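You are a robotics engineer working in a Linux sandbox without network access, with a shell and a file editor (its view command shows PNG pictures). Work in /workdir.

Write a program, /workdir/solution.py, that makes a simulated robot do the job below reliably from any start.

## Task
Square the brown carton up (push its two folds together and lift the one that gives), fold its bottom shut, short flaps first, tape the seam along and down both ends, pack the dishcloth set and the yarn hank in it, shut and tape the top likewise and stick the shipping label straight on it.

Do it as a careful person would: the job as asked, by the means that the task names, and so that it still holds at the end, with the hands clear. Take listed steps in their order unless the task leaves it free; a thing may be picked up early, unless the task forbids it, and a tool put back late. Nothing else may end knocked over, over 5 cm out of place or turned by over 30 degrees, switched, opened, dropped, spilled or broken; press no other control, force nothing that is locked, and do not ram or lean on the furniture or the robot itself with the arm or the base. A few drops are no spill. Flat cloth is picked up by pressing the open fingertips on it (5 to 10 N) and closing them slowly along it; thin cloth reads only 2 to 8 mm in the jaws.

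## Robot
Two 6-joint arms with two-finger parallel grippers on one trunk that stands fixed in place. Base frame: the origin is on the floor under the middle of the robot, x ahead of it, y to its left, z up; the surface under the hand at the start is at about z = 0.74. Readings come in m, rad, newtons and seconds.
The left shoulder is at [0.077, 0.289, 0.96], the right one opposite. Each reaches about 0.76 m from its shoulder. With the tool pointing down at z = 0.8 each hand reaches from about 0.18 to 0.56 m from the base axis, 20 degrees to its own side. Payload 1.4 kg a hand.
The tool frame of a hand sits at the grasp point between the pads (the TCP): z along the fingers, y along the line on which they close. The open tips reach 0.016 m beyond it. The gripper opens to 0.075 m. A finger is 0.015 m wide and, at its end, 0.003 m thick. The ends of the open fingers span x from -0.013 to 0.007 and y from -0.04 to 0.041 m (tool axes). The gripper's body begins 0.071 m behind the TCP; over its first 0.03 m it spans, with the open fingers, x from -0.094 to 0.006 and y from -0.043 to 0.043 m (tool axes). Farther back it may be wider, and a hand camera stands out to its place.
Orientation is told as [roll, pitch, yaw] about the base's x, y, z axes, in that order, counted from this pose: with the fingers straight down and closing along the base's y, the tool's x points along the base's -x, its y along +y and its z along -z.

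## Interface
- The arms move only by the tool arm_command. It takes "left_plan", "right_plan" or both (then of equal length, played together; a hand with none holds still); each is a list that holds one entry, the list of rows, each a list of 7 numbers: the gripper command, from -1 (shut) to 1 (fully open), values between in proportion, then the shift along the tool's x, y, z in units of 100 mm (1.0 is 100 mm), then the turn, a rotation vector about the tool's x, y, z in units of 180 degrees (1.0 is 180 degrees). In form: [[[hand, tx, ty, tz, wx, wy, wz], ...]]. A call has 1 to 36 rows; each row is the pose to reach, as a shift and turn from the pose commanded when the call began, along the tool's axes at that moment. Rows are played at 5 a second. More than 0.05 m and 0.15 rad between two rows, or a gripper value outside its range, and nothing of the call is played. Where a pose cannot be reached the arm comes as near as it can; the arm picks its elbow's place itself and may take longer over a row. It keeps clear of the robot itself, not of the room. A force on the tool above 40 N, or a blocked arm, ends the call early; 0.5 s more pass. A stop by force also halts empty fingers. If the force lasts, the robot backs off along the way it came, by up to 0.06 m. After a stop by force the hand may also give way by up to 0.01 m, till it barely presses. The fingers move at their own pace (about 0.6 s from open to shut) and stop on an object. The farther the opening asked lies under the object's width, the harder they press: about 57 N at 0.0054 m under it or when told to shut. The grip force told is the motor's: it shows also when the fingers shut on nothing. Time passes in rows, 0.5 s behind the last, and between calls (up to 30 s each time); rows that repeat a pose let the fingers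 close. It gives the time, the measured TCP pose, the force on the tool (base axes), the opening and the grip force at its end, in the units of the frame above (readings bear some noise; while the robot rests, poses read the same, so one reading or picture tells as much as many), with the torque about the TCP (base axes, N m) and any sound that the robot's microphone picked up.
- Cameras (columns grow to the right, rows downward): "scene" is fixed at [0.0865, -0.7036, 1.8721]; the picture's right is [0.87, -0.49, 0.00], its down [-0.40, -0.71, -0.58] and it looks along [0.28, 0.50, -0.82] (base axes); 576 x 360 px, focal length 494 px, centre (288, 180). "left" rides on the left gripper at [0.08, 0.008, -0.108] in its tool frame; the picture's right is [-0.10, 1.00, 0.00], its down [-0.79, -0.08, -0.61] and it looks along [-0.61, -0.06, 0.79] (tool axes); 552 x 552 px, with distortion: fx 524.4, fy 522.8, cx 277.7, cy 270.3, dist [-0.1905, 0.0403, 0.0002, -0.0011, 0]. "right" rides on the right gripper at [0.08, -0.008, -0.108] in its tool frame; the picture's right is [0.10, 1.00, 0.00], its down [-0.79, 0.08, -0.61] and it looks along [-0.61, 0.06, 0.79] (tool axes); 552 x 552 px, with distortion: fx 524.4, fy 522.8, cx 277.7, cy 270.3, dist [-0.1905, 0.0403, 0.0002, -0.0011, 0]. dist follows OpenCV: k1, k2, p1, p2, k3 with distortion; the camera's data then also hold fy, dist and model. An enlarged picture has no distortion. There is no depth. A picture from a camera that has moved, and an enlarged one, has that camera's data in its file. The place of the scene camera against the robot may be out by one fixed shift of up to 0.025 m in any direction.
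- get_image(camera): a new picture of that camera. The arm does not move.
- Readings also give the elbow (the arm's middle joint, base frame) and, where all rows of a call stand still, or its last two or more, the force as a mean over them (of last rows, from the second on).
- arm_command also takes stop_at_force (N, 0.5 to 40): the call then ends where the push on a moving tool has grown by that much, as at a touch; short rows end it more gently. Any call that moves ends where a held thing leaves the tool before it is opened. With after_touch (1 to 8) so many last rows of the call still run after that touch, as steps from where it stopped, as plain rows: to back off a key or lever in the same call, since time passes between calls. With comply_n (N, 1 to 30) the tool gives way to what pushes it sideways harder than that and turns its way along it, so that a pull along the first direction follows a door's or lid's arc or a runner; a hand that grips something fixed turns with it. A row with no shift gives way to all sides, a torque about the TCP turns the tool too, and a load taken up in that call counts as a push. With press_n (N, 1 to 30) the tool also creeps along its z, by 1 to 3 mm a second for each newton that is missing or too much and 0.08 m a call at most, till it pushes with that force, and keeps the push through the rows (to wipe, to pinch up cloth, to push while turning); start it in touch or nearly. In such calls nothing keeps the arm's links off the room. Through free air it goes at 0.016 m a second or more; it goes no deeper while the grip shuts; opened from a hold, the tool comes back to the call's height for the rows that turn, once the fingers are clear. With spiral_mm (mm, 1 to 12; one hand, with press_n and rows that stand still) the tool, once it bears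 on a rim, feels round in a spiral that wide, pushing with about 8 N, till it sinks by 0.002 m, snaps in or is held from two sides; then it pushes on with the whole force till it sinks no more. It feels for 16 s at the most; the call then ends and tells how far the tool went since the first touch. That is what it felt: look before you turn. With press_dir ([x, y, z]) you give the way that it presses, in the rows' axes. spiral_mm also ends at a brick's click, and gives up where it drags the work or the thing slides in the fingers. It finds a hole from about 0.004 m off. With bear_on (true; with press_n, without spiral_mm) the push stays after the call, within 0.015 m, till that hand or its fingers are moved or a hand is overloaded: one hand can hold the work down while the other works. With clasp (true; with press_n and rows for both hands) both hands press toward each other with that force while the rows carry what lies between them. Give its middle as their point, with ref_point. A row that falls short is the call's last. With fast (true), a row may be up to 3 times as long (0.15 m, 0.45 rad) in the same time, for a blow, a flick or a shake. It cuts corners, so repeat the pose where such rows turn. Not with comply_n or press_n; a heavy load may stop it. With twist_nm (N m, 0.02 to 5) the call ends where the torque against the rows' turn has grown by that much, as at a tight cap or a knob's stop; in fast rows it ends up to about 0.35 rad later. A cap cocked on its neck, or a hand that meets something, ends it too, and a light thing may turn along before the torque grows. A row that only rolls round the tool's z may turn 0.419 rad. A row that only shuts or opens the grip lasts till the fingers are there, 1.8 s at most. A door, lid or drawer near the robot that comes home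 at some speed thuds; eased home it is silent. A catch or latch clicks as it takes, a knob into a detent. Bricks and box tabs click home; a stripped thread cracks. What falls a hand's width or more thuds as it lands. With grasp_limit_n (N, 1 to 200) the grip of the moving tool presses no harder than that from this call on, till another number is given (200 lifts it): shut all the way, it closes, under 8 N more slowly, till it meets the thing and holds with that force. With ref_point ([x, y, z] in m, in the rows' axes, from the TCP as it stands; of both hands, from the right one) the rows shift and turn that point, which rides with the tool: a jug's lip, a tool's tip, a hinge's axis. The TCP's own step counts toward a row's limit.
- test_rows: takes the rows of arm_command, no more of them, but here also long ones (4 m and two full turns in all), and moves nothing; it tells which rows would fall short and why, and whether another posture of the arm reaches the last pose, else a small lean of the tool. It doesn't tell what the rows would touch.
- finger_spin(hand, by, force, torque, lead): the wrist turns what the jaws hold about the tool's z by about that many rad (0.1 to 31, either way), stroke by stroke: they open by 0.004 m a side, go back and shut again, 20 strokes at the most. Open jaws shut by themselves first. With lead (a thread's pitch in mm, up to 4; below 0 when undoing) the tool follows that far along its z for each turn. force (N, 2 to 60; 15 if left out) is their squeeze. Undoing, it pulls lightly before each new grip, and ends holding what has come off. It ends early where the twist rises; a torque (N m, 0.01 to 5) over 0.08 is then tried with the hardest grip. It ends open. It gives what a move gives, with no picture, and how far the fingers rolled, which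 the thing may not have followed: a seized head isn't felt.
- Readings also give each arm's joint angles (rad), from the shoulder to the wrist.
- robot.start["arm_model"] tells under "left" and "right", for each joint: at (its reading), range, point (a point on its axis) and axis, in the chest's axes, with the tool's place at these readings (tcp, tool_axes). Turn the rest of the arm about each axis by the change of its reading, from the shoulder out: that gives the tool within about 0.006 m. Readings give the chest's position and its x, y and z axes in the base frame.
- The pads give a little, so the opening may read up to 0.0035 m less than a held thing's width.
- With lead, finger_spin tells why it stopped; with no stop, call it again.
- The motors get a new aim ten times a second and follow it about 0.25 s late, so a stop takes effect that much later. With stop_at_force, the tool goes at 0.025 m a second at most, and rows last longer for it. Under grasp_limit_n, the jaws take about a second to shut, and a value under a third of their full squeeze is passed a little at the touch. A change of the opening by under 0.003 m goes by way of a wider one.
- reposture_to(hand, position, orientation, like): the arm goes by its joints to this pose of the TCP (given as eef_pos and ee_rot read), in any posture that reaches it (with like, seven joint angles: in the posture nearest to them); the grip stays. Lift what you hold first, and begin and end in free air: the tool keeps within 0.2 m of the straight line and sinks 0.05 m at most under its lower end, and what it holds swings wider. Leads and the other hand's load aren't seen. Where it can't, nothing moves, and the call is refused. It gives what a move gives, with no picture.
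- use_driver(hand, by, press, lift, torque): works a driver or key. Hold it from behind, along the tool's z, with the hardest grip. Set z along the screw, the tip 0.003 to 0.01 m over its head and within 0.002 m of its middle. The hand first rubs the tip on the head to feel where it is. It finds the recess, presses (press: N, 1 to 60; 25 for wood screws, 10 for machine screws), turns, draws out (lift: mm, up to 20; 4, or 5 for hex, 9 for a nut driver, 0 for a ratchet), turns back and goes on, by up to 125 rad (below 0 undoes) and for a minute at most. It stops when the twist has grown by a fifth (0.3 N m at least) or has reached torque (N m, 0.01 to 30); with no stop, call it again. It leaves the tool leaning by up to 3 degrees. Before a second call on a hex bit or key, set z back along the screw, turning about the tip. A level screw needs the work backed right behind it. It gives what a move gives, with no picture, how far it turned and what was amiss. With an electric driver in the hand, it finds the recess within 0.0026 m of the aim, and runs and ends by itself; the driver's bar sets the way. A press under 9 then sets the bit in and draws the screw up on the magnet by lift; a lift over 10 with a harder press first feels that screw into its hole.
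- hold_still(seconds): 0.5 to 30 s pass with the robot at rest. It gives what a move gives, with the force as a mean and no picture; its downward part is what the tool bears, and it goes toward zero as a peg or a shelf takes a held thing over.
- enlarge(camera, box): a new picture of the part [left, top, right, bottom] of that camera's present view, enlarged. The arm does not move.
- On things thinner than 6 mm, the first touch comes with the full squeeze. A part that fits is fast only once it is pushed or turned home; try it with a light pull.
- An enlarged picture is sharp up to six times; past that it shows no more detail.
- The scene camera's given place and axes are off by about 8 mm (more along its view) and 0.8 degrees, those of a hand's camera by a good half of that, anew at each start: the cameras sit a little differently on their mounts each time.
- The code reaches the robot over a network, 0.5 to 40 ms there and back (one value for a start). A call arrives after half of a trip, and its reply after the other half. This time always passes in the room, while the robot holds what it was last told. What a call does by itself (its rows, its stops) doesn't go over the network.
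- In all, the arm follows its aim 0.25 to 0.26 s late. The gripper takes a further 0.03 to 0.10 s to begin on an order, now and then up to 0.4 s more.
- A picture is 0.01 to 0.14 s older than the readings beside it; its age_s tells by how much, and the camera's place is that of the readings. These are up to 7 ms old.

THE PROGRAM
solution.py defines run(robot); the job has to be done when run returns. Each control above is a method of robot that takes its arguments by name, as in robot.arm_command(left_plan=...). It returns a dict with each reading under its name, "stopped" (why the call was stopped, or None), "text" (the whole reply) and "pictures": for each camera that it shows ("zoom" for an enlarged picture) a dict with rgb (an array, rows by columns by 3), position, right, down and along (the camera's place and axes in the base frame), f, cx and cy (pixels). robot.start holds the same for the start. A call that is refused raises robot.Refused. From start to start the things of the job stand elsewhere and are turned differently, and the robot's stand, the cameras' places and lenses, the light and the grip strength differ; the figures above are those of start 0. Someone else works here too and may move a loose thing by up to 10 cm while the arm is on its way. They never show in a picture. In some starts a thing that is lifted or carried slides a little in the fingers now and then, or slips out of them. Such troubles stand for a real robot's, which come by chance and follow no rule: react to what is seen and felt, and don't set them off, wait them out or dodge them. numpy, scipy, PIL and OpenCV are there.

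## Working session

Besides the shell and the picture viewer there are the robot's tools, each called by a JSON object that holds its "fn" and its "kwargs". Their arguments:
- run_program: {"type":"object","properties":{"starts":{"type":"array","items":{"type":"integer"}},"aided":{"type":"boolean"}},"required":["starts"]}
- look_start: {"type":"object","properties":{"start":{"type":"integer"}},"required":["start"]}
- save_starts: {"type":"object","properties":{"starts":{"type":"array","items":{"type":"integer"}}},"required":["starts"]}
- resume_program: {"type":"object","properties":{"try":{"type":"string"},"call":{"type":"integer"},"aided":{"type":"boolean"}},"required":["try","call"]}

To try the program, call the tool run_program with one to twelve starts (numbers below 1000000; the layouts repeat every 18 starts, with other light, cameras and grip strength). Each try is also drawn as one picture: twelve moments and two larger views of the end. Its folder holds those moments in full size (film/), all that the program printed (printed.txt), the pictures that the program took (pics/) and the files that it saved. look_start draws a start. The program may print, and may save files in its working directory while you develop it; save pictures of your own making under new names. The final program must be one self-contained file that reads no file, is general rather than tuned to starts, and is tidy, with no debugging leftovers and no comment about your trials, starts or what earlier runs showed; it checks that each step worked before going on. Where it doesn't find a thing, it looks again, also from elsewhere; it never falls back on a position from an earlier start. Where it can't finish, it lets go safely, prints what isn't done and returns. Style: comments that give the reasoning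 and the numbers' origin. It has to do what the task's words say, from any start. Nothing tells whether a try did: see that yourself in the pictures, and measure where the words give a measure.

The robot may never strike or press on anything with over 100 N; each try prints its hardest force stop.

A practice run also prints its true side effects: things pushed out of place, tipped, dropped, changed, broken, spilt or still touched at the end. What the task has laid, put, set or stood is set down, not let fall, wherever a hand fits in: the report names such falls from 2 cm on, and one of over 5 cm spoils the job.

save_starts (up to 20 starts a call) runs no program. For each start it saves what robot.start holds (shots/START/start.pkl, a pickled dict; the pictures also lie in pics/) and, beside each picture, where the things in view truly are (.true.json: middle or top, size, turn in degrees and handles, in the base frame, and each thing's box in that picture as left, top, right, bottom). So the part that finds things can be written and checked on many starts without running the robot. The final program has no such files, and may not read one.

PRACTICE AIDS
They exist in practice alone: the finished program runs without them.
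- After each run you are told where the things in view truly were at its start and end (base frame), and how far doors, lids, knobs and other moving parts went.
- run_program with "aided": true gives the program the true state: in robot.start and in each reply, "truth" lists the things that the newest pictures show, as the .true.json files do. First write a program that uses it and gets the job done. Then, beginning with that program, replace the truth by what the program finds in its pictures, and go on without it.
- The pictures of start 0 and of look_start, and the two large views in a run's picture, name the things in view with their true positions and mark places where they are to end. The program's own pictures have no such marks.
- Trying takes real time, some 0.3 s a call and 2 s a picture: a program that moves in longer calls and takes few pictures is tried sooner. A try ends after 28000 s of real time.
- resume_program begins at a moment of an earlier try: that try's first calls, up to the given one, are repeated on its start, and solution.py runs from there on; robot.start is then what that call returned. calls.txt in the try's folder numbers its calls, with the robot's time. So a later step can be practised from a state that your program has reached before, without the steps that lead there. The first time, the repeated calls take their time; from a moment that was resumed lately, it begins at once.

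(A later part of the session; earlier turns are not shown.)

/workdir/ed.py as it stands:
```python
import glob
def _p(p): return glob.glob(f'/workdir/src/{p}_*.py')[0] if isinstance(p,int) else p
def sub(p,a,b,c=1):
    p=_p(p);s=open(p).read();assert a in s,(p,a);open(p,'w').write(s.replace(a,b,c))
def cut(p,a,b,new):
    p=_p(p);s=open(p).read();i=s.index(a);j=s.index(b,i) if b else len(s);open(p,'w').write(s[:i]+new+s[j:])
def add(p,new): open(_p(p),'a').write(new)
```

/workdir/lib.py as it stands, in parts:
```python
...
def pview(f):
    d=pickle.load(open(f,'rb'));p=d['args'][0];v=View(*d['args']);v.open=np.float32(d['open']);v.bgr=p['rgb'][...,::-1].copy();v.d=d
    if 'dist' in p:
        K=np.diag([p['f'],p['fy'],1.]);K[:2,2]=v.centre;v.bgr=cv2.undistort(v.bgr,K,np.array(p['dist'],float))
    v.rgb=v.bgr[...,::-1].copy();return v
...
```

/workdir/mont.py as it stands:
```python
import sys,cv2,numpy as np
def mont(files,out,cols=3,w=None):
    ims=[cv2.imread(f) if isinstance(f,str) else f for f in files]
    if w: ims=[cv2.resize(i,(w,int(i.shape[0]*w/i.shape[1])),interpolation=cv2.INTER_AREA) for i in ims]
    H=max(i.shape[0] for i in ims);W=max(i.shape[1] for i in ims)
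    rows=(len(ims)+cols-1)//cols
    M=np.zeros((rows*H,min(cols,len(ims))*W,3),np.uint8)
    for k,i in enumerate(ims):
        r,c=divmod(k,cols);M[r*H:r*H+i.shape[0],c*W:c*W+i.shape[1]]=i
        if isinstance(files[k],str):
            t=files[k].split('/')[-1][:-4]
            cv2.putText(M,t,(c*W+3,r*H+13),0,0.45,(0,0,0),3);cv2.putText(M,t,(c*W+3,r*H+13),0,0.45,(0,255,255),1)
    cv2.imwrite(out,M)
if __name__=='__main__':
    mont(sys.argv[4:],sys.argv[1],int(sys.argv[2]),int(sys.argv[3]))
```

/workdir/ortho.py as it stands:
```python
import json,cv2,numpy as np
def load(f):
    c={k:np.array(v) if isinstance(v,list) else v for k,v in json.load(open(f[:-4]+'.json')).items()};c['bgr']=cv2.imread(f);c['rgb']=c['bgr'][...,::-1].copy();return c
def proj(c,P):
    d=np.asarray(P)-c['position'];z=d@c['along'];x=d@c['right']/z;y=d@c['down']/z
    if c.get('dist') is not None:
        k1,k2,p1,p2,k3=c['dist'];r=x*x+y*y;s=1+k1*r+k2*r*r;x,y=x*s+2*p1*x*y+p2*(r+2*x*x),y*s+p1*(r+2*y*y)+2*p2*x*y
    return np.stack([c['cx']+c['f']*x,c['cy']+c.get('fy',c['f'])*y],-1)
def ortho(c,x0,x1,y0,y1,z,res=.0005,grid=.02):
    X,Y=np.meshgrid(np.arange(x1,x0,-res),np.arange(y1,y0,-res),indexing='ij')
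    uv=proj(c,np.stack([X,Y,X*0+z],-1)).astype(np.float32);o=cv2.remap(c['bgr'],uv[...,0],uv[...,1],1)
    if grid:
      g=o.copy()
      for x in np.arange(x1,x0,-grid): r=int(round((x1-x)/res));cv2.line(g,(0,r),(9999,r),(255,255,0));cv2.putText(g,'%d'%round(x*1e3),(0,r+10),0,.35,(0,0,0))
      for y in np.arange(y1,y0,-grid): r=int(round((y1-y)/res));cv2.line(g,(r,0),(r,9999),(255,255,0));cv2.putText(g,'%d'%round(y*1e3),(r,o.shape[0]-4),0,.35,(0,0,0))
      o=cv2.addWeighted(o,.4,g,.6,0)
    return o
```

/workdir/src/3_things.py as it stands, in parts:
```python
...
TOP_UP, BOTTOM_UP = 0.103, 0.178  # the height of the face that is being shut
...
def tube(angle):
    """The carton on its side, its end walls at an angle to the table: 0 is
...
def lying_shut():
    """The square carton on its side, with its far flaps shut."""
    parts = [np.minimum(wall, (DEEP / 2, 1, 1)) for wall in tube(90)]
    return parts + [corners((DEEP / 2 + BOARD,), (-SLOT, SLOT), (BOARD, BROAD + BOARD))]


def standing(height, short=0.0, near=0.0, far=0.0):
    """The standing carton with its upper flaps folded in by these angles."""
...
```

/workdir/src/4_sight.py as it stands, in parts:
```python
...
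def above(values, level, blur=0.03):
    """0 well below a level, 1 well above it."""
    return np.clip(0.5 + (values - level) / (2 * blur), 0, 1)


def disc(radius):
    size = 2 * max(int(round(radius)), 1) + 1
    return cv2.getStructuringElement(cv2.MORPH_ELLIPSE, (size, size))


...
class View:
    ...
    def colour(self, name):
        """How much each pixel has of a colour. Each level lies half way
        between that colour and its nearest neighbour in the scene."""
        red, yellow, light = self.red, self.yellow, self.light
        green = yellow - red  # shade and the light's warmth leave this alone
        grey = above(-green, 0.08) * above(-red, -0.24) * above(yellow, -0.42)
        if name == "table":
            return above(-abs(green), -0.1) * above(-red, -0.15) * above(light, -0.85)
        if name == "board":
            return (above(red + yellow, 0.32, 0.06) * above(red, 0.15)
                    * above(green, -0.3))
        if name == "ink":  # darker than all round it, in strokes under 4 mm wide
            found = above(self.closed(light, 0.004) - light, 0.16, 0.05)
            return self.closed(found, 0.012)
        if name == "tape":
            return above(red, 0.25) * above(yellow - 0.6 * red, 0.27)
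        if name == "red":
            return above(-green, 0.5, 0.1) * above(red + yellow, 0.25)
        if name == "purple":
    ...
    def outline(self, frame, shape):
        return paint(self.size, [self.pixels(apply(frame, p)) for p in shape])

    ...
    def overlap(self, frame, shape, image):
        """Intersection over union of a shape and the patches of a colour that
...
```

```bash
cd /workdir && sed -n '/STEP 1 /,$p' runs/064_start21/out.txt | cut -c1-175; echo; sed -n '/STEP 1 /,/STEP 2 /p' runs/064_start19/out.txt | grep -B6 -A6 SETBACK | cut -c1-175
```

```text
[106] == STEP 1 laying the flat carton ready t 186.4 cpu 20
[106]  choose _best_way:1349 l [0.545, (-0.0, -0.001, -0.0)] spare 0.53 gap 0.006 beam 0.1s
[108] find dishcloth set hand (0.222, 0.251, 131.5) ('T', [0.238, 0.255, 0.765], -49.1, 0, '')
[109] reach dishcloth set [-0.002 -0.001 -0.001]
[110] take dishcloth set 0.0557 (0.222, 0.251, 131.5) ('T', [0.236, 0.253, 0.765], -49.1, 1, '')
[111] !! attempt:2081>lay_ready:2157>make_room:2153>take_item:1396>_run:406 stopped stopped in row 3 (left hand): the force on the tool passed its limit at 40 N (the readings 
[113] inhand dishcloth set 0.0545 [-12. -13.  15.] 
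[113]  choose set_down:1445 l [(0.25, 0.34, -120.0)] spare 0.49 gap 0.029 beam 0.1s
[113] shift dishcloth set (0.222, 0.251, 131.5) (0.25, 0.34, -120.0) 0.0932
[114] WARN route attempt:2081>lay_ready:2157>make_room:2154>set_down:1447>travel:563 left beam -0.0076 ends -0.0182 20 0.9687
[115] !! t:2081>lay_ready:2157>make_room:2154>set_down:1447>travel:564>_run:406 stopped stopped in row 23 (left hand): the held thing left the tool; the commanded pose is now 
[115] SETBACK lay_ready:2157>make_room:2154>set_down:1447>travel:564 stopped in row 23 (left hand): the held thing left the tool; the commanded pose is now the measured one T 
[123] find dishcloth set scene (0.369, 0.32, -135.7) ('T', [0.382, 0.319, 0.765], 43.9, 0, '')
[124] find dishcloth set scene (0.368, 0.319, -135.1) ('T', [0.382, 0.319, 0.765], 43.9, 0, '')
[125] carton (0.24, -0.012, 3.7) [] iou 0.914 T fw[.253,-0.013,.742]-86 t0 wall - b[-,-,-,-] t[-,-,-,-]
[125]  choose _best_way:1349 l [0.0, (0.0, 0.0, -0.0)] spare 0.71 gap 0.023 yarn hank 0.1s
[127] find dishcloth set hand (0.365, 0.316, -135.3) ('T', [0.382, 0.319, 0.765], 43.9, 0, '')
[128] reach dishcloth set [-0.001 -0.001  0.   ]
[129] take dishcloth set 0.0541 (0.365, 0.316, -135.3) ('T', [0.382, 0.319, 0.765], 43.9, 0, '')
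[130] !! 090>attempt:2081>lay_ready:2157>make_room:2153>take_item:1396>_run:406 stopped stopped in row 3 (left hand): the held thing left the tool; the commanded pose is now t
[130] SETBACK lay_ready:2157>make_room:2153>take_item:1396 stopped in row 3 (left hand): the held thing left the tool; the commanded pose is now the measured one T wall 2 b[0,
[138] find dishcloth set scene (0.368, 0.32, -135.6) ('T', [0.381, 0.319, 0.765], 43.9, 0, '')
[139] find dishcloth set scene (0.367, 0.319, -135.6) ('T', [0.381, 0.319, 0.765], 43.9, 0, '')
[140] carton (0.239, -0.012, 4.0) [] iou 0.913 T wall - b[-,-,-,-] t[-,-,-,-]
[140]  choose _best_way:1349 l [0.0, (0.0, 0.0, -0.0)] spare 0.71 gap 0.024 yarn hank 0.1s
[142] find dishcloth set hand (0.364, 0.316, -135.5) ('T', [0.381, 0.319, 0.765], 43.9, 0, '')
[143] reach dishcloth set [-0.    -0.001  0.   ]
[144] take dishcloth set 0.0541 (0.364, 0.316, -135.5) ('T', [0.381, 0.319, 0.765], 43.9, 0, '')
[146] inhand dishcloth set 0.0541 [-15.   9.  25.] 
[146]  choose set_down:1445 l [(0.34, 0.37, -150.0)] spare 0.70 gap 0.044 robot 0.2s
[146] shift dishcloth set (0.364, 0.316, -135.5) (0.34, 0.37, -150.0) 0.0714
[148] inhand dishcloth set 0.0541 [-16.   6.  25.] 
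[151]  choose _best_way:1349 l [0.0, (0.0, 0.0, 180.0)] spare 0.58 gap 0.038 robot 0.1s
[153] find yarn hank hand (0.453, 0.227, 75.5) ('T', [0.467, 0.226, 0.766], -104.1, 0, '')
[154] reach yarn hank [-0.001 -0.001  0.   ]
[155] take yarn hank 0.0519 (0.453, 0.227, 75.5) ('T', [0.466, 0.226, 0.766], -104.1, 0, '')
[157] inhand yarn hank 0.0519 [  2. -13.  28.] 
[157]  choose set_down:1445 l [(0.49, 0.46, -30.0)] spare 0.25 gap 0.027 dishcloth set 0.1s
[157] shift yarn hank (0.453, 0.227, 75.5) (0.49, 0.46, -30.0) 0.4505
[159] inhand yarn hank 0.0519 [13.  8. 29.] 
[163] find carton scene (0.239, -0.014, 4.0) T wall - b[-,-,-,-] t[-,-,-,-]
[163] WARN choose slide:1549 l [0.0] spare 0.61 gap 0.004 beam 0.0s
[164] WARN choose slide:1549 r [0.0] spare 0.60 gap -0.013 beam 0.0s
[164] WARN route pt:2090>attempt:2090>attempt:2081>lay_ready:2163>slide:1552>travel:563 right arm -0.0002 ends -0.0002 23 0.0173
[165] !! ttempt:2090>attempt:2081>lay_ready:2163>slide:1552>travel:564>_run:406 right hand out of reac row 23 (row 23: the arm would meet the other arm; short by 0.013 m and 0
[166] confirm 0.81 seen 0.27
[166] carton (0.3, -0.044, 0.3) [] iou 0.918 T wall 2 b[0,-,0,0] t[0,-,0,0]
[166] SETBACK lay_ready:2163>slide:1553>confirm_carton:1196 the carton has been moved T wall 2 b[0,-,0,0] t[0,-,0,0]
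[166] == FAILED Setback('the carton has been moved') T wall 2 b[0,-,0,0] t[0,-,0,0] 
```

```bash
cd /workdir && grep -B5 -A7 -m1 SETBACK runs/064_start19/out.txt | cut -c1-175; echo; sed -n '/STEP 7 /,$p' runs/064_start31/out.txt | grep -v "_run:415" | cut -c1-175 | head -24; echo; tail -8 runs/064_start33/out.txt | cut -c1-175;echo;  for s in 22 35; do grep -B4 -A1 -m1 SETBACK runs/064_start$s/out.txt | cut -c1-150; done
```

```text
[129] take yarn hank 0.0522 (0.649, 0.212, 166.0) ('T', [0.655, 0.21, 0.766], 168.2, 0, '')
[131] inhand yarn hank 0.0508 [ -0.   2. -44.] 
[131]  choose set_down:1445 l [(0.49, 0.49, 180.0)] spare 0.15 gap 0.013 walls 0.1s
[131] shift yarn hank (0.649, 0.212, 166.0) (0.49, 0.49, 180.0) 0.4203
[132] !! t:2081>square_up:2170>make_room:2154>set_down:1447>travel:564>_run:406 stopped stopped in row 1 (left hand): the held thing left the tool; the commanded pose is now t
[132] SETBACK square_up:2170>make_room:2154>set_down:1447>travel:564 stopped in row 1 (left hand): the held thing left the tool; the commanded pose is now the measured one T m
[140] find yarn hank scene (0.647, 0.2, 160.1) ('T', [0.651, 0.207, 0.766], 165.2, 0, '')
[141] find yarn hank scene (0.648, 0.197, 159.9) ('T', [0.651, 0.207, 0.766], 165.2, 0, '')
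[142] carton (0.427, 0.04, 0.2) [] iou 0.972 T wall 2 b[0,-,0,-] t[0,-,0,-]
[143] find carton scene (0.428, 0.042, -0.5) T wall 2 b[0,-,0,-] t[0,-,0,-]
[143]  choose _best_way:1349 l [0.75, (0.004, -0.0, -0.0)] spare 0.30 gap 0.027 robot 0.0s
[145] find yarn hank hand (0.645, 0.211, 161.7) ('T', [0.651, 0.207, 0.766], 165.2, 0, '')
[146] reach yarn hank [ 0.002 -0.001  0.003]

[225] == STEP 7 taping the bottom t 415.4 cpu 30
[227] confirm 0.95 seen 0.94
[228] hold [-0.     0.068  0.035] T mid(.447,-0.028,.866,54.3) fw[.403,-0.091,.866]-35 t90 wall 90 b[88,88,55,57] t[0,0,1,1]
[229] hold [-0.001  0.068  0.011] T mid(.448,-0.028,.866,54.4) fw[.403,-0.091,.866]-35 t90 wall 90 b[90,90,90,90] t[0,0,1,1]
[230] hold [-0.002  0.066  0.007] T mid(.448,-0.028,.866,54.6) fw[.403,-0.091,.866]-35 t90 wall 90 b[90,90,90,90] t[0,0,1,1]
[230]  choose _best_way:1349 r [0.0, (0.036, 0.0, -0.0)] spare 0.26 gap 0.013 carton 0.1s
[232] find tape gun hand (0.536, -0.247, -98.6) ('T', [0.539, -0.24, 0.769], -99.4, 0, '')
[233] reach tape gun [0.001 0.    0.002]
[234] take tape gun 0.0218 (0.536, -0.247, -98.6) ('T', [0.539, -0.24, 0.769], -98.4, 1, '')
[235] inhand tape gun 0.0218 [87. 21. 27.] [-7.  2. 28.] 
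[238] inhand tape gun 0.0218 [80. 18. 29.] [-13.  -0.  30.] 
[240] roll (-0.1255, -0.062, 0, 5, 0) [-0.003 -0.124 -0.067] [ 1.438 -7.479 -3.8  ]
[241] !! attempt:2081>tape:2213>lay:1903>roll:1894>_run:406 heard rip, rip
[242] roll (-0.1015, 0.018000000000000002, 0, 0, 0) [-0.003 -0.098  0.015] [ 1.815 -1.79  -3.7  ]
[243] !! attempt:2081>tape:2213>lay:1905>roll:1894>_run:406 heard rip, rip
[244] roll (-0.04, 0.012, 0, 0, -8) [-0.002 -0.05   0.004] [ 1.379 -2.931  1.9  ]
[248] !! attempt:2081>tape:2213>lay:1909>roll:1894>_run:406 heard rip, rip, rip, rip, rip
[250] roll (0.0785, 0.012, 52, 0, -8) [-0.004  0.076  0.008] [-0.158 -1.194  3.8  ]
[251] !! attempt:2081>tape:2213>lay:1910>roll:1894>_run:406 heard rip
[252] roll (0.1255, -0.024, 52, 0, 0) [-0.001  0.129 -0.028] [ 1.196 -0.519 -2.5  ]
[253] !! attempt:2081>tape:2213>lay:1912>roll:1894>_run:406 heard rip
[254] roll (0.1255, -0.062, 52, -5, -1) [-0.009  0.117 -0.062] [-0.073  2.607 -2.6  ]
[255] !! attempt:2081>tape:2213>lay:1914>roll:1894>_run:406 heard snap
[256] roll (0.1295, -0.062, 30, -4, 0) [-0.003  0.125 -0.062] [ 0.675  2.75  -6.7  ]

[171] WARN route attempt:2081>tumble:2181>carry:1694>travel:563 right carton -0.0018 ends -0.0018 41 1.4943
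[174] confirm 0.88 seen 0.30
[174] carton (0.47, 0.145, -0.1) [] iou 0.881 T mid(.468,.122,.818,.3) wall 87 b[0,0,1,0] t[1,0,0,0]
[176] clamp 0.2283 [-0.003  0.115  0.075] [ 0.001 -0.114  0.079]
[182] carton (0.399, 0.06, -3.1) [] iou 0.767 T fw[.321,.044,.866]-89 t90 wall 94 b[1,0,1,0] t[1,-,1,0]
[182] SETBACK tumble:2183>see_carton:1183 the carton does not look as it should T fw[.321,.044,.866]-89 t90 wall 94 b[1,0,1,0] t[1,-,1,0]
[187] carton (0.399, 0.06, -3.1) [] iou 0.757 T fw[.321,.044,.866]-89 t90 wall 94 b[1,0,1,0] t[1,-,-,-]
[187] == FAILED Setback('the carton does not look as it should') T fw[.321,.044,.866]-89 t90 wall 94 b[1,0,1,0] t[1,-,-,-] 

[149] sq 2 6 [-0.005  0.113  0.003] [-0.004 -0.264  0.005] 4.5 -7.4  2 b
[150] sq 8 14 [-0.004  0.112  0.002] [-0.009 -0.265  0.008] 11.1 -12.4  2 b
[151] sq 22 19 [0.002 0.113 0.002] [-0.019 -0.261  0.04 ] 17.2 -17.3  2 b
[152] !! mpt:2081>square_up:2172>push_folds_together:1623>squeeze:1610>_run:406 stopped stopped in row 6 (right hand): the arm was blocked; the comman
[152] SETBACK square_up:2172>push_folds_together:1623>squeeze:1610 stopped in row 6 (right hand): the arm was blocked; the commanded pose is now the m
[159] carton (0.438, 0.176, -1.4) [] iou 0.975 T mid(.436,.1,.748,-1.3) wall 3 b[0,0,0,0] t[0,0,0,0]
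[146] sq 2 6 [-0.001  0.111  0.003] [-0.002 -0.261  0.006] 4.3 -5.6  2 b
[147] sq 8 14 [0.    0.111 0.003] [-0.005 -0.261  0.011] 10.9 -11.8  2 b
[148] sq 22 19 [0.001 0.111 0.002] [-0.013 -0.256  0.045] 16.5 -16.4  17 
[149] !! mpt:2081>square_up:2172>push_folds_together:1623>squeeze:1610>_run:406 stopped stopped in row 6 (right hand): the arm was blocked; the comman
[149] SETBACK square_up:2172>push_folds_together:1623>squeeze:1610 stopped in row 6 (right hand): the arm was blocked; the commanded pose is now the m
[156] carton (0.414, 0.167, 0.8) [] iou 0.981 T mid(.416,.089,.747,1.0) wall 2 b[0,0,0,0] t[0,0,0,0]
```

```bash
cd /workdir && sed -n '/^.256/,$p' runs/064_start31/out.txt | grep -v "_run:415" | cut -c1-195 | head -12; sed -n '/STEP 1 /,/^.131/p' runs/064_start19/out.txt | tail -9 | cut -c1-150; rm -f v/a.png; python3 mont.py v/a.png 3 440 runs/064_start33/dbg_182_carton.jpg runs/064_start33/dbg_187_carton.jpg runs/064_start21/dbg_166_carton.jpg runs/064_start19/dbg_131_inhand.jpg runs/064_start21/dbg_113_inhand.jpg runs/064_start21/dbg_108_find_dish.jpg
```

```text
[256] roll (0.1295, -0.062, 30, -4, 0) [-0.003  0.125 -0.062] [ 0.675  2.75  -6.7  ]
[257] !! attempt:2081>tape:2213>lay:1915>roll:1894>_run:406 right hand out of reac row 15 (row 15: the arm would meet the other arm; short by 0.003 m and 0.0 rad)
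[263] SETBACK tape:2213>lay:1915>roll:1894 the robot is in its own way T mid(.446,-0.03,.866,54.4) fw[.403,-0.093,.866]-35 t90 wall 90 b[90,90,90,90] t[0,-,2,0]
[267]  choose put_gun_back:1853 r [0.0, 0.0] spare 0.29 gap 0.015 carton 0.1s
[271] inhand tape gun 0.0218 [88. 20. 25.] [-5.  2. 30.] 
[276] carton (0.448, -0.021, 54.4) [] iou 0.971 T mid(.448,-0.028,.866,54.4) fw[.404,-0.091,.866]-35 t90 wall 90 b[90,90,90,90] t[0,0,1,2]
[278] confirm 0.97 seen 0.95
[279] hold [-0.     0.077  0.027] T mid(.448,-0.028,.866,54.4) fw[.404,-0.091,.866]-35 t90 wall 90 b[90,90,90,90] t[0,0,1,2]
[280] hold [-0.001  0.082  0.01 ] T mid(.448,-0.028,.866,54.4) fw[.403,-0.092,.866]-35 t90 wall 90 b[90,90,90,90] t[0,0,2,1]
[281] hold [0.    0.077 0.006] T mid(.45,-0.03,.866,54.4) fw[.406,-0.094,.866]-35 t90 wall 90 b[90,90,90,90] t[0,0,1,1]
[281]  choose _best_way:1349 r [0.0, (0.036, 0.0, -0.0)] spare 0.29 gap 0.018 carton 0.1s
[283] find tape gun hand (0.534, -0.243, -97.0) ('T', [0.536, -0.237, 0.769], -97.4, 0, '')
[116] confirm 0.95 seen 0.67
[123] find carton scene (0.428, 0.042, -0.5) T mid(.427,-0.037,.746,.0) wall 2 b[0,0,0,0] t[0,-,0,0]
[124] == STEP 2 squaring the carton up t 187.6 cpu 18
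[125] find carton scene (0.428, 0.042, -0.5) T mid(.427,-0.037,.746,.0) wall 2 b[0,0,0,0] t[0,-,0,0]
[125]  choose _best_way:1349 l [0.75, (0.004, -0.0, -0.0)] spare 0.27 gap 0.026 robot 0.0s
[127] find yarn hank hand (0.649, 0.212, 166.0) ('T', [0.655, 0.208, 0.766], 168.2, 0, '')
[128] reach yarn hank [0.002 0.001 0.003]
[129] take yarn hank 0.0522 (0.649, 0.212, 166.0) ('T', [0.655, 0.21, 0.766], 168.2, 0, '')
[131] inhand yarn hank 0.0508 [ -0.   2. -44.] 
```

View /workdir/v/a.png

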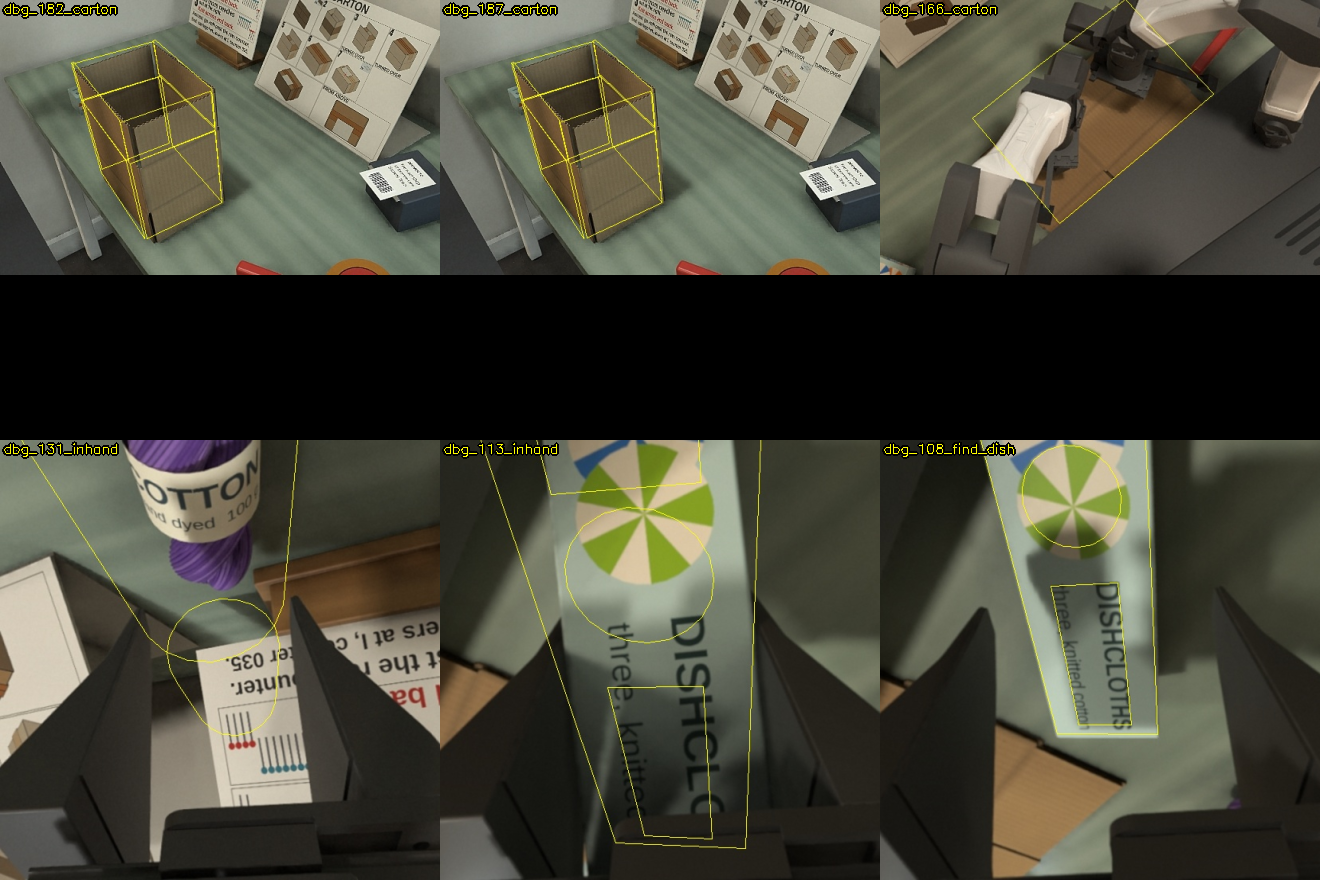

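```bash
cd /workdir && cat > /tmp/a1.py <<'E'
from lib import *
v=pview('runs/064_start33/dbg_187_carton.pkl');k=v.size[1]/440;print(v.size,v.tint)
for n,(x,y) in dict(end=(180,170),endlow=(185,210),side=(115,150),inner=(130,65),inner2=(185,95),deep=(140,105),table=(250,200),shade=(232,175),leaf=(300,105),wall=(30,110),floor=(120,255)).items():
    s=np.s_[int(k*y)-3:int(k*y)+4,int(k*x)-3:int(k*x)+4];r,y_,l=v.red[s].mean(),v.yellow[s].mean(),v.light[s].mean();print(n,'red %.2f yellow %.2f sum %.2f green %.2f light %.2f'%(r,y_,r+y_,y_-r,l),'sd %.3f'%v.red[s].std())
E
python3 /tmp/a1.py; cat /tmp/t3.py; for d in runs/064*; do echo -n "$d "; grep -oE "iou 0\.[0-9]+" $d/out.txt | cut -c6-8 | tr '\n' ' '; echo; done
```

```text
(360, 576) [-0.101  0.162  4.815]
end red 0.20 yellow 0.13 sum 0.33 green -0.07 light -0.17 sd 0.003
endlow red 0.19 yellow 0.13 sum 0.33 green -0.06 light -0.16 sd 0.003
side red 0.36 yellow 0.29 sum 0.65 green -0.07 light -0.47 sd 0.004
inner red 0.20 yellow 0.10 sum 0.30 green -0.11 light -0.32 sd 0.004
inner2 red 0.33 yellow 0.24 sum 0.58 green -0.09 light -0.50 sd 0.006
deep red 0.25 yellow 0.17 sum 0.42 green -0.08 light -0.86 sd 0.009
table red 0.01 yellow -0.00 sum 0.00 green -0.01 light 0.13 sd 0.004
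shade red 0.02 yellow 0.03 sum 0.05 green 0.00 light -0.46 sd 0.010
leaf red 0.13 yellow -0.04 sum 0.09 green -0.17 light 0.29 sd 0.002
wall red 0.02 yellow 0.02 sum 0.04 green 0.00 light -0.33 sd 0.014
floor red 0.13 yellow -0.04 sum 0.09 green -0.17 light -1.17 sd 0.009
import sys;sys.path.insert(0,'/workdir')
from lib import *
rows=[]
for f in sys.argv[2:]:
    v=pview(f);ims=[v.bgr]+[cv2.cvtColor(np.uint8(255*v.colour(c)),cv2.COLOR_GRAY2BGR) for c in sys.argv[1].split(',')]
    rows.append(np.vstack([cv2.resize(i,(330,330),interpolation=cv2.INTER_AREA) for i in ims]));print(f,v.tint,v.d['args'][2])
cv2.imwrite('v/a.png',np.hstack(rows))
runs/064_start19 .97 .97 .98 .96 .96 .96 .97 .96 .97 
runs/064_start20 .97 .94 .85 .85 .93 .95 .94 .95 .95 
runs/064_start21 .91 .91 .91 
runs/064_start22 .97 .97 .98 .89 .82 .94 .87 .94 .95 .97 .97 
runs/064_start23 .96 .96 .93 .94 .94 .95 .89 .97 .96 .96 .96 .89 .95 .89 .94 .97 .84 .96 .95 .89 .97 .97 .90 .96 
runs/064_start27 .97 .98 .92 .96 .95 .95 .96 .96 
runs/064_start29 .98 .98 .91 .92 .97 .97 .98 .98 
runs/064_start30 .98 .98 .96 .97 .95 .91 .97 .97 .97 
runs/064_start31 .97 .98 .85 .88 .91 .94 .94 .97 
runs/064_start32 .96 .94 .89 .86 .94 .94 .95 .95 .95 
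runs/064_start33 .97 .93 .88 .76 .75 
runs/064_start35 .98 .96 .98 .97 .96 .97 .97 .96 .97 
```

```bash
cd /workdir && cat > /tmp/b1.py <<'E'
from lib import *
D=[]
for d in sorted(glob.glob('runs/06[1-9]*')):
    step=0;prev=''
    for l in open(d+'/out.txt'):
        m=re.match(r'\[\d+\] == STEP (\d+)',l)
        if m: step=int(m[1])
        m=re.match(r'\[(\d+)\] carton \(.*?\) \[(.*?)\] iou (\S+)',l)
        if m:
            f=f'{d}/dbg_{int(m[1]):03d}_carton.pkl'
            try: v=pview(f)
            except Exception as e: continue
            F=v.d['frames'][0];b=v.colour('board');iou=float(m[3])
            C=[tube(float(m[2]))] if m[2].strip() else [tube(a) for a in (2,40,45,50,88)]+[lying_shut()]+[standing(h,*a) for h in (TOP_UP,BOTTOM_UP) for a in ((),(68,),(87,52,52),(90,90,90))]
            o=[v.overlap(F,c,b) for c in C];sh=C[int(np.argmax(o))]
            D.append((f,step,'confirm' in prev,sh))
        prev=l
pickle.dump(D,open('/tmp/cart.pkl','wb'));print(len(D))
E
python3 /tmp/b1.py; cat > /tmp/b2.py <<'E'
from lib import *
D=pickle.load(open('/tmp/cart.pkl','rb'));I=[];O=[];rng=np.random.default_rng(0)
for f,step,conf,sh in D:
    if conf: continue
    v=pview(f);F=v.d['frames'][0];ins=v.outline(F,sh);X=np.stack([v.red,v.yellow,v.light],-1);ok=(v.open>0)&(v.light>-.9)
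    i=X[(cv2.erode(ins,disc(7))>0)&ok];o=X[(cv2.dilate(ins,disc(30))>cv2.dilate(ins,disc(8)))&ok&(v.colour('table')<.5)]
    if len(i): I.append(i[rng.integers(len(i),size=600)])
    O.append(o[rng.random(len(o))<.1])
I=np.vstack(I);O=np.vstack(O);ims=[]
for fx,fy,rx_,ry_ in ((lambda X:X[:,0]+X[:,1],lambda X:X[:,2],(-.2,1),(-1,1)),(lambda X:X[:,0]+X[:,1],lambda X:X[:,1]-X[:,0],(-.2,1),(-.5,.3))):
    im=np.zeros((160,240,3))
    for c,X in((1,I),(2,O)): h=np.histogram2d(fy(X),fx(X),(160,240),(ry_,rx_))[0];im[...,c]=np.log1p(h)/np.log1p(60)
    im=cv2.resize(np.uint8(255*np.clip(im[::-1],0,1)),None,fx=2.5,fy=2.5);im[:,::50,0]=255;im[::50,:,0]=255;ims.append(im)
cv2.imwrite('v/a.png',np.hstack(ims))
E
rm -f v/a.png; python3 /tmp/b2.py
```

```text
273
```

View /workdir/v/a.png

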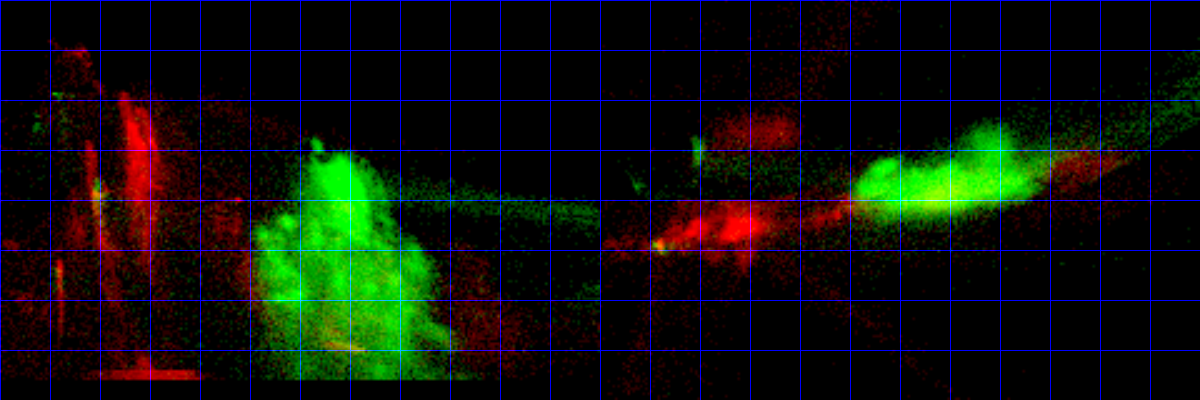

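```bash
cd /workdir && cat > /tmp/e.py <<'E'
from ed import *
sub(4,'''            return (above(red + yellow, 0.32, 0.06) * above(red, 0.15)
                    * above(green, -0.3))''','''            return above(red + yellow, 0.22) * above(red, 0.13) * above(green, -0.3)''')
E
python3 /tmp/e.py; cat > /tmp/b3.py <<'E'
from lib import *
D=pickle.load(open('/tmp/cart.pkl','rb'));R=[]
for f,step,conf,sh in D:
    v=pview(f);F=v.d['frames'][0];R.append((v.overlap(F,sh,v.colour('board')),f,step,conf,sh))
R=sorted([r for r in R if not r[3]],key=lambda r:r[0]);print(np.percentile([r[0] for r in R],[2,5,10,25,50]));ims=[];seen=set()
for o,f,step,conf,sh in R[:24]:
    print('%.2f'%o,f[5:-11],step,end='; ')
    if f[:16] in seen or len(ims)>=8: continue
    seen.add(f[:16]);v=pview(f);F=v.d['frames'][0];b=v.colour('board')>.5;ins=v.outline(F,sh)>0;im=v.bgr;op=v.open>0
    im[ins&~b&op&(v.light>-.9),0]=255;im[~ins&b&op,2]=255;im[~op]//=2;cv2.putText(im,f[5:-11],(3,15),0,.6,(0,255,255),1);ims.append(cv2.resize(im,(352,220)))
cv2.imwrite('v/a.png',np.vstack([np.hstack(ims[:4]),np.hstack(ims[4:8])]))
E
rm -f v/a.png; python3 /tmp/b3.py
```

```text
[0.847 0.89  0.929 0.962 0.973]
0.54 061_start0/dbg_345 12; 0.79 062_start3/dbg_113 1; 0.80 061_start0/dbg_465 16; 0.84 062_start1/dbg_208 3; 0.84 062_start4/dbg_267 3; 0.85 061_start0/dbg_336 11; 0.85 062_start1/dbg_217 3; 0.86 062_start4/dbg_272 3; 0.86 062_start8/dbg_137 1; 0.87 064_start33/dbg_182 3; 0.87 064_start33/dbg_187 3; 0.87 064_start20/dbg_172 3; 0.89 063_start11/dbg_289 2; 0.89 064_start32/dbg_183 3; 0.91 063_start11/dbg_305 2; 0.91 064_start29/dbg_170 3; 0.91 064_start29/dbg_181 4; 0.91 063_start10/dbg_210 4; 0.91 062_start6/dbg_376 11; 0.91 062_start6/dbg_342 11; 0.91 064_start21/dbg_140 1; 0.92 064_start21/dbg_125 1; 0.92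 063_start10/dbg_199 3; 0.93 062_start2/dbg_277 5; 
```

View /workdir/v/a.png

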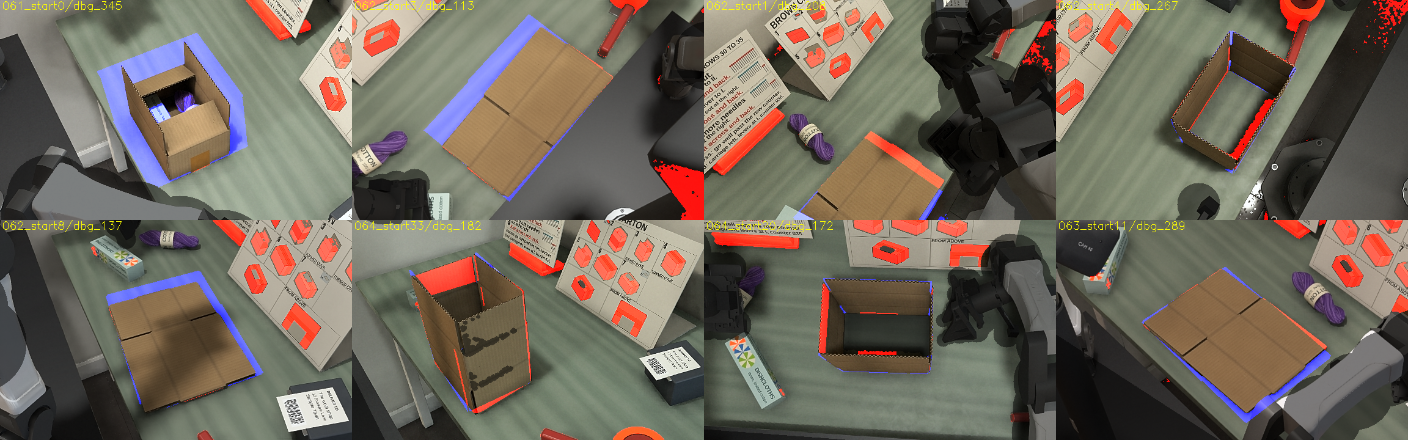

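```bash
cd /workdir && python3 - <<'E'
import pickle
for s,rng in ((19,range(129,136)),(21,[110,111,112,114,115,116,117,129,130,131,132])):
    for n,name,w,r in pickle.load(open(f'runs/064_start{s}/log.pkl','rb')):
        if n in rng and 'left_eef_pos' in r: print(s,n,name[:4],r['t'],r['left_eef_pos'],r['left_gripper_width'],r['left_grip_force'],r['left_force'],r.get('heard'),str(r['stopped'])[30:260 if n==111 else 60])
E
sed -n '/STEP 8 /,/STEP 9 /p;/STEP 17 /,$p' runs/064_start23/out.txt | grep -E "tape|skew|laid|label|WARN" | cut -c1-200; grep -E "off|packed" runs/064_start23/out.txt
```

```text
19 129 arm_ 197.7 [0.6563, 0.2145, 0.7916] 0.0522 15.6 [-0.7, 0.9, 1.7] None 
19 130 arm_ 199.0 [0.6537, 0.2149, 0.8601] 0.0508 0.0 [5.9, -0.2, -1.1] None 
19 132 arm_ 201.8 [0.6532, 0.2158, 0.8616] 0.0115 0.1 [-6.0, 0.1, -0.7] None the held thing left the tool; 
19 133 arm_ 203.1 [0.6539, 0.215, 0.8643] 0.0 0.1 [-1.5, 0.3, -0.3] None 
19 134 arm_ 204.7 [0.6539, 0.2149, 0.8643] 0.0 0.0 [-2.9, 0.3, -0.2] None 
19 135 arm_ 205.8 [0.6558, 0.2165, 0.8657] 0.0 0.0 [1.4, -0.5, 0.2] None 
21 110 arm_ 197.6 [0.2219, 0.2474, 0.7688] 0.0557 8.0 [0.3, 0.1, 3.2] None 
21 111 arm_ 198.7 [0.2252, 0.2478, 0.806] 0.0559 9.7 [-0.5, -1.0, 1.1] None the force on the tool passed its limit at 40 N (the readings are from after the stop); the commanded pose is now the measured one
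21 112 arm_ 200.0 [0.2279, 0.2464, 0.8408] 0.0545 12.4 [-0.5, 0.4, -2.3] None 
21 114 repo 201.6 [0.2294, 0.2466, 0.8403] 0.0545 11.5 [-1.0, -0.4, 0.1] None 
21 115 arm_ 208.1 [0.2581, 0.335, 0.8421] 0.0374 0.1 [0.0, -0.7, -0.3] None  the held thing left the tool;
21 116 arm_ 209.2 [0.2579, 0.3351, 0.8421] 0.0196 0.2 [0.6, 0.4, -0.5] None 
21 117 arm_ 210.5 [0.2574, 0.335, 0.8423] 0.0 20.1 [-0.3, -0.2, -0.8] None 
21 129 arm_ 234.8 [0.37, 0.3117, 0.7722] 0.0541 12.3 [0.1, 0.5, 1.6] None 
21 130 arm_ 236.7 [0.3725, 0.3129, 0.8459] 0.0382 0.1 [0.9, 0.1, 0.4] None the held thing left the tool; 
21 131 arm_ 237.8 [0.3724, 0.3125, 0.846] 0.0232 0.1 [-0.6, 0.6, 0.2] None 
21 132 arm_ 238.5 [0.3724, 0.3132, 0.846] 0.0112 0.0 [0.6, -0.1, -0.2] None 
[263] == STEP 8 checking the bottom's tape t 526.2 cpu 41
[278] tape [-0.004 -0.006  0.464  0.367  0.324  0.82   0.824  0.807  0.759  0.669]
[437] == STEP 17 checking the top's tape t 929.1 cpu 75
[437] WARN choose carry:1689 r [15.0, 30.0, 1.0] spare 0.17 gap 0.003 label 0.5s
[454] tape [0.705 0.686 0.533 0.48  0.387 0.785 0.796 0.81  0.751 0.66 ]
[455] == STEP 18 sticking the label on t 980.3 cpu 81
[455]  choose plan:1968 r [-90.0] spare 0.28 gap 0.009 tape gun 0.0s
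[455]  choose _best_way:1349 r [0.0, (-0.056, 0.0, 90.0)] spare 0.28 gap 0.009 tape gun 0.0s
[457] find label hand (0.539, -0.267, -0.3) ('T', [0.54, -0.27, 0.815], -89.9, 0, '')
[458] reach label [ 0.002 -0.004  0.001]
[459] take label 0.0003 (0.539, -0.267, -0.3) ('T', [0.543, -0.27, 0.823], -89.9, 1, '')
[464] skew (-0.001, 0.006, 0.5) [6.558] 0.6979 ('T', [0.399, -0.038, 0.906], -1.9, 45, '') (0.423, -0.019, -2.0)
[466] laid ('T', [0.397, -0.025, 0.855], -1.9, 0, '')
[478] label (-0.008, 0.004, -0.1) 0.9837 ('T', [0.398, -0.029, 0.845], -1.9, 0, '') T fw[.501,-0.025,.792]-92 t90 wall 90 b[90,-,90,90] t[90,90,90,90]
[314] off 0.002
[319] packed 1e-04
[333] off -0.004
[338] packed 0.2016
```

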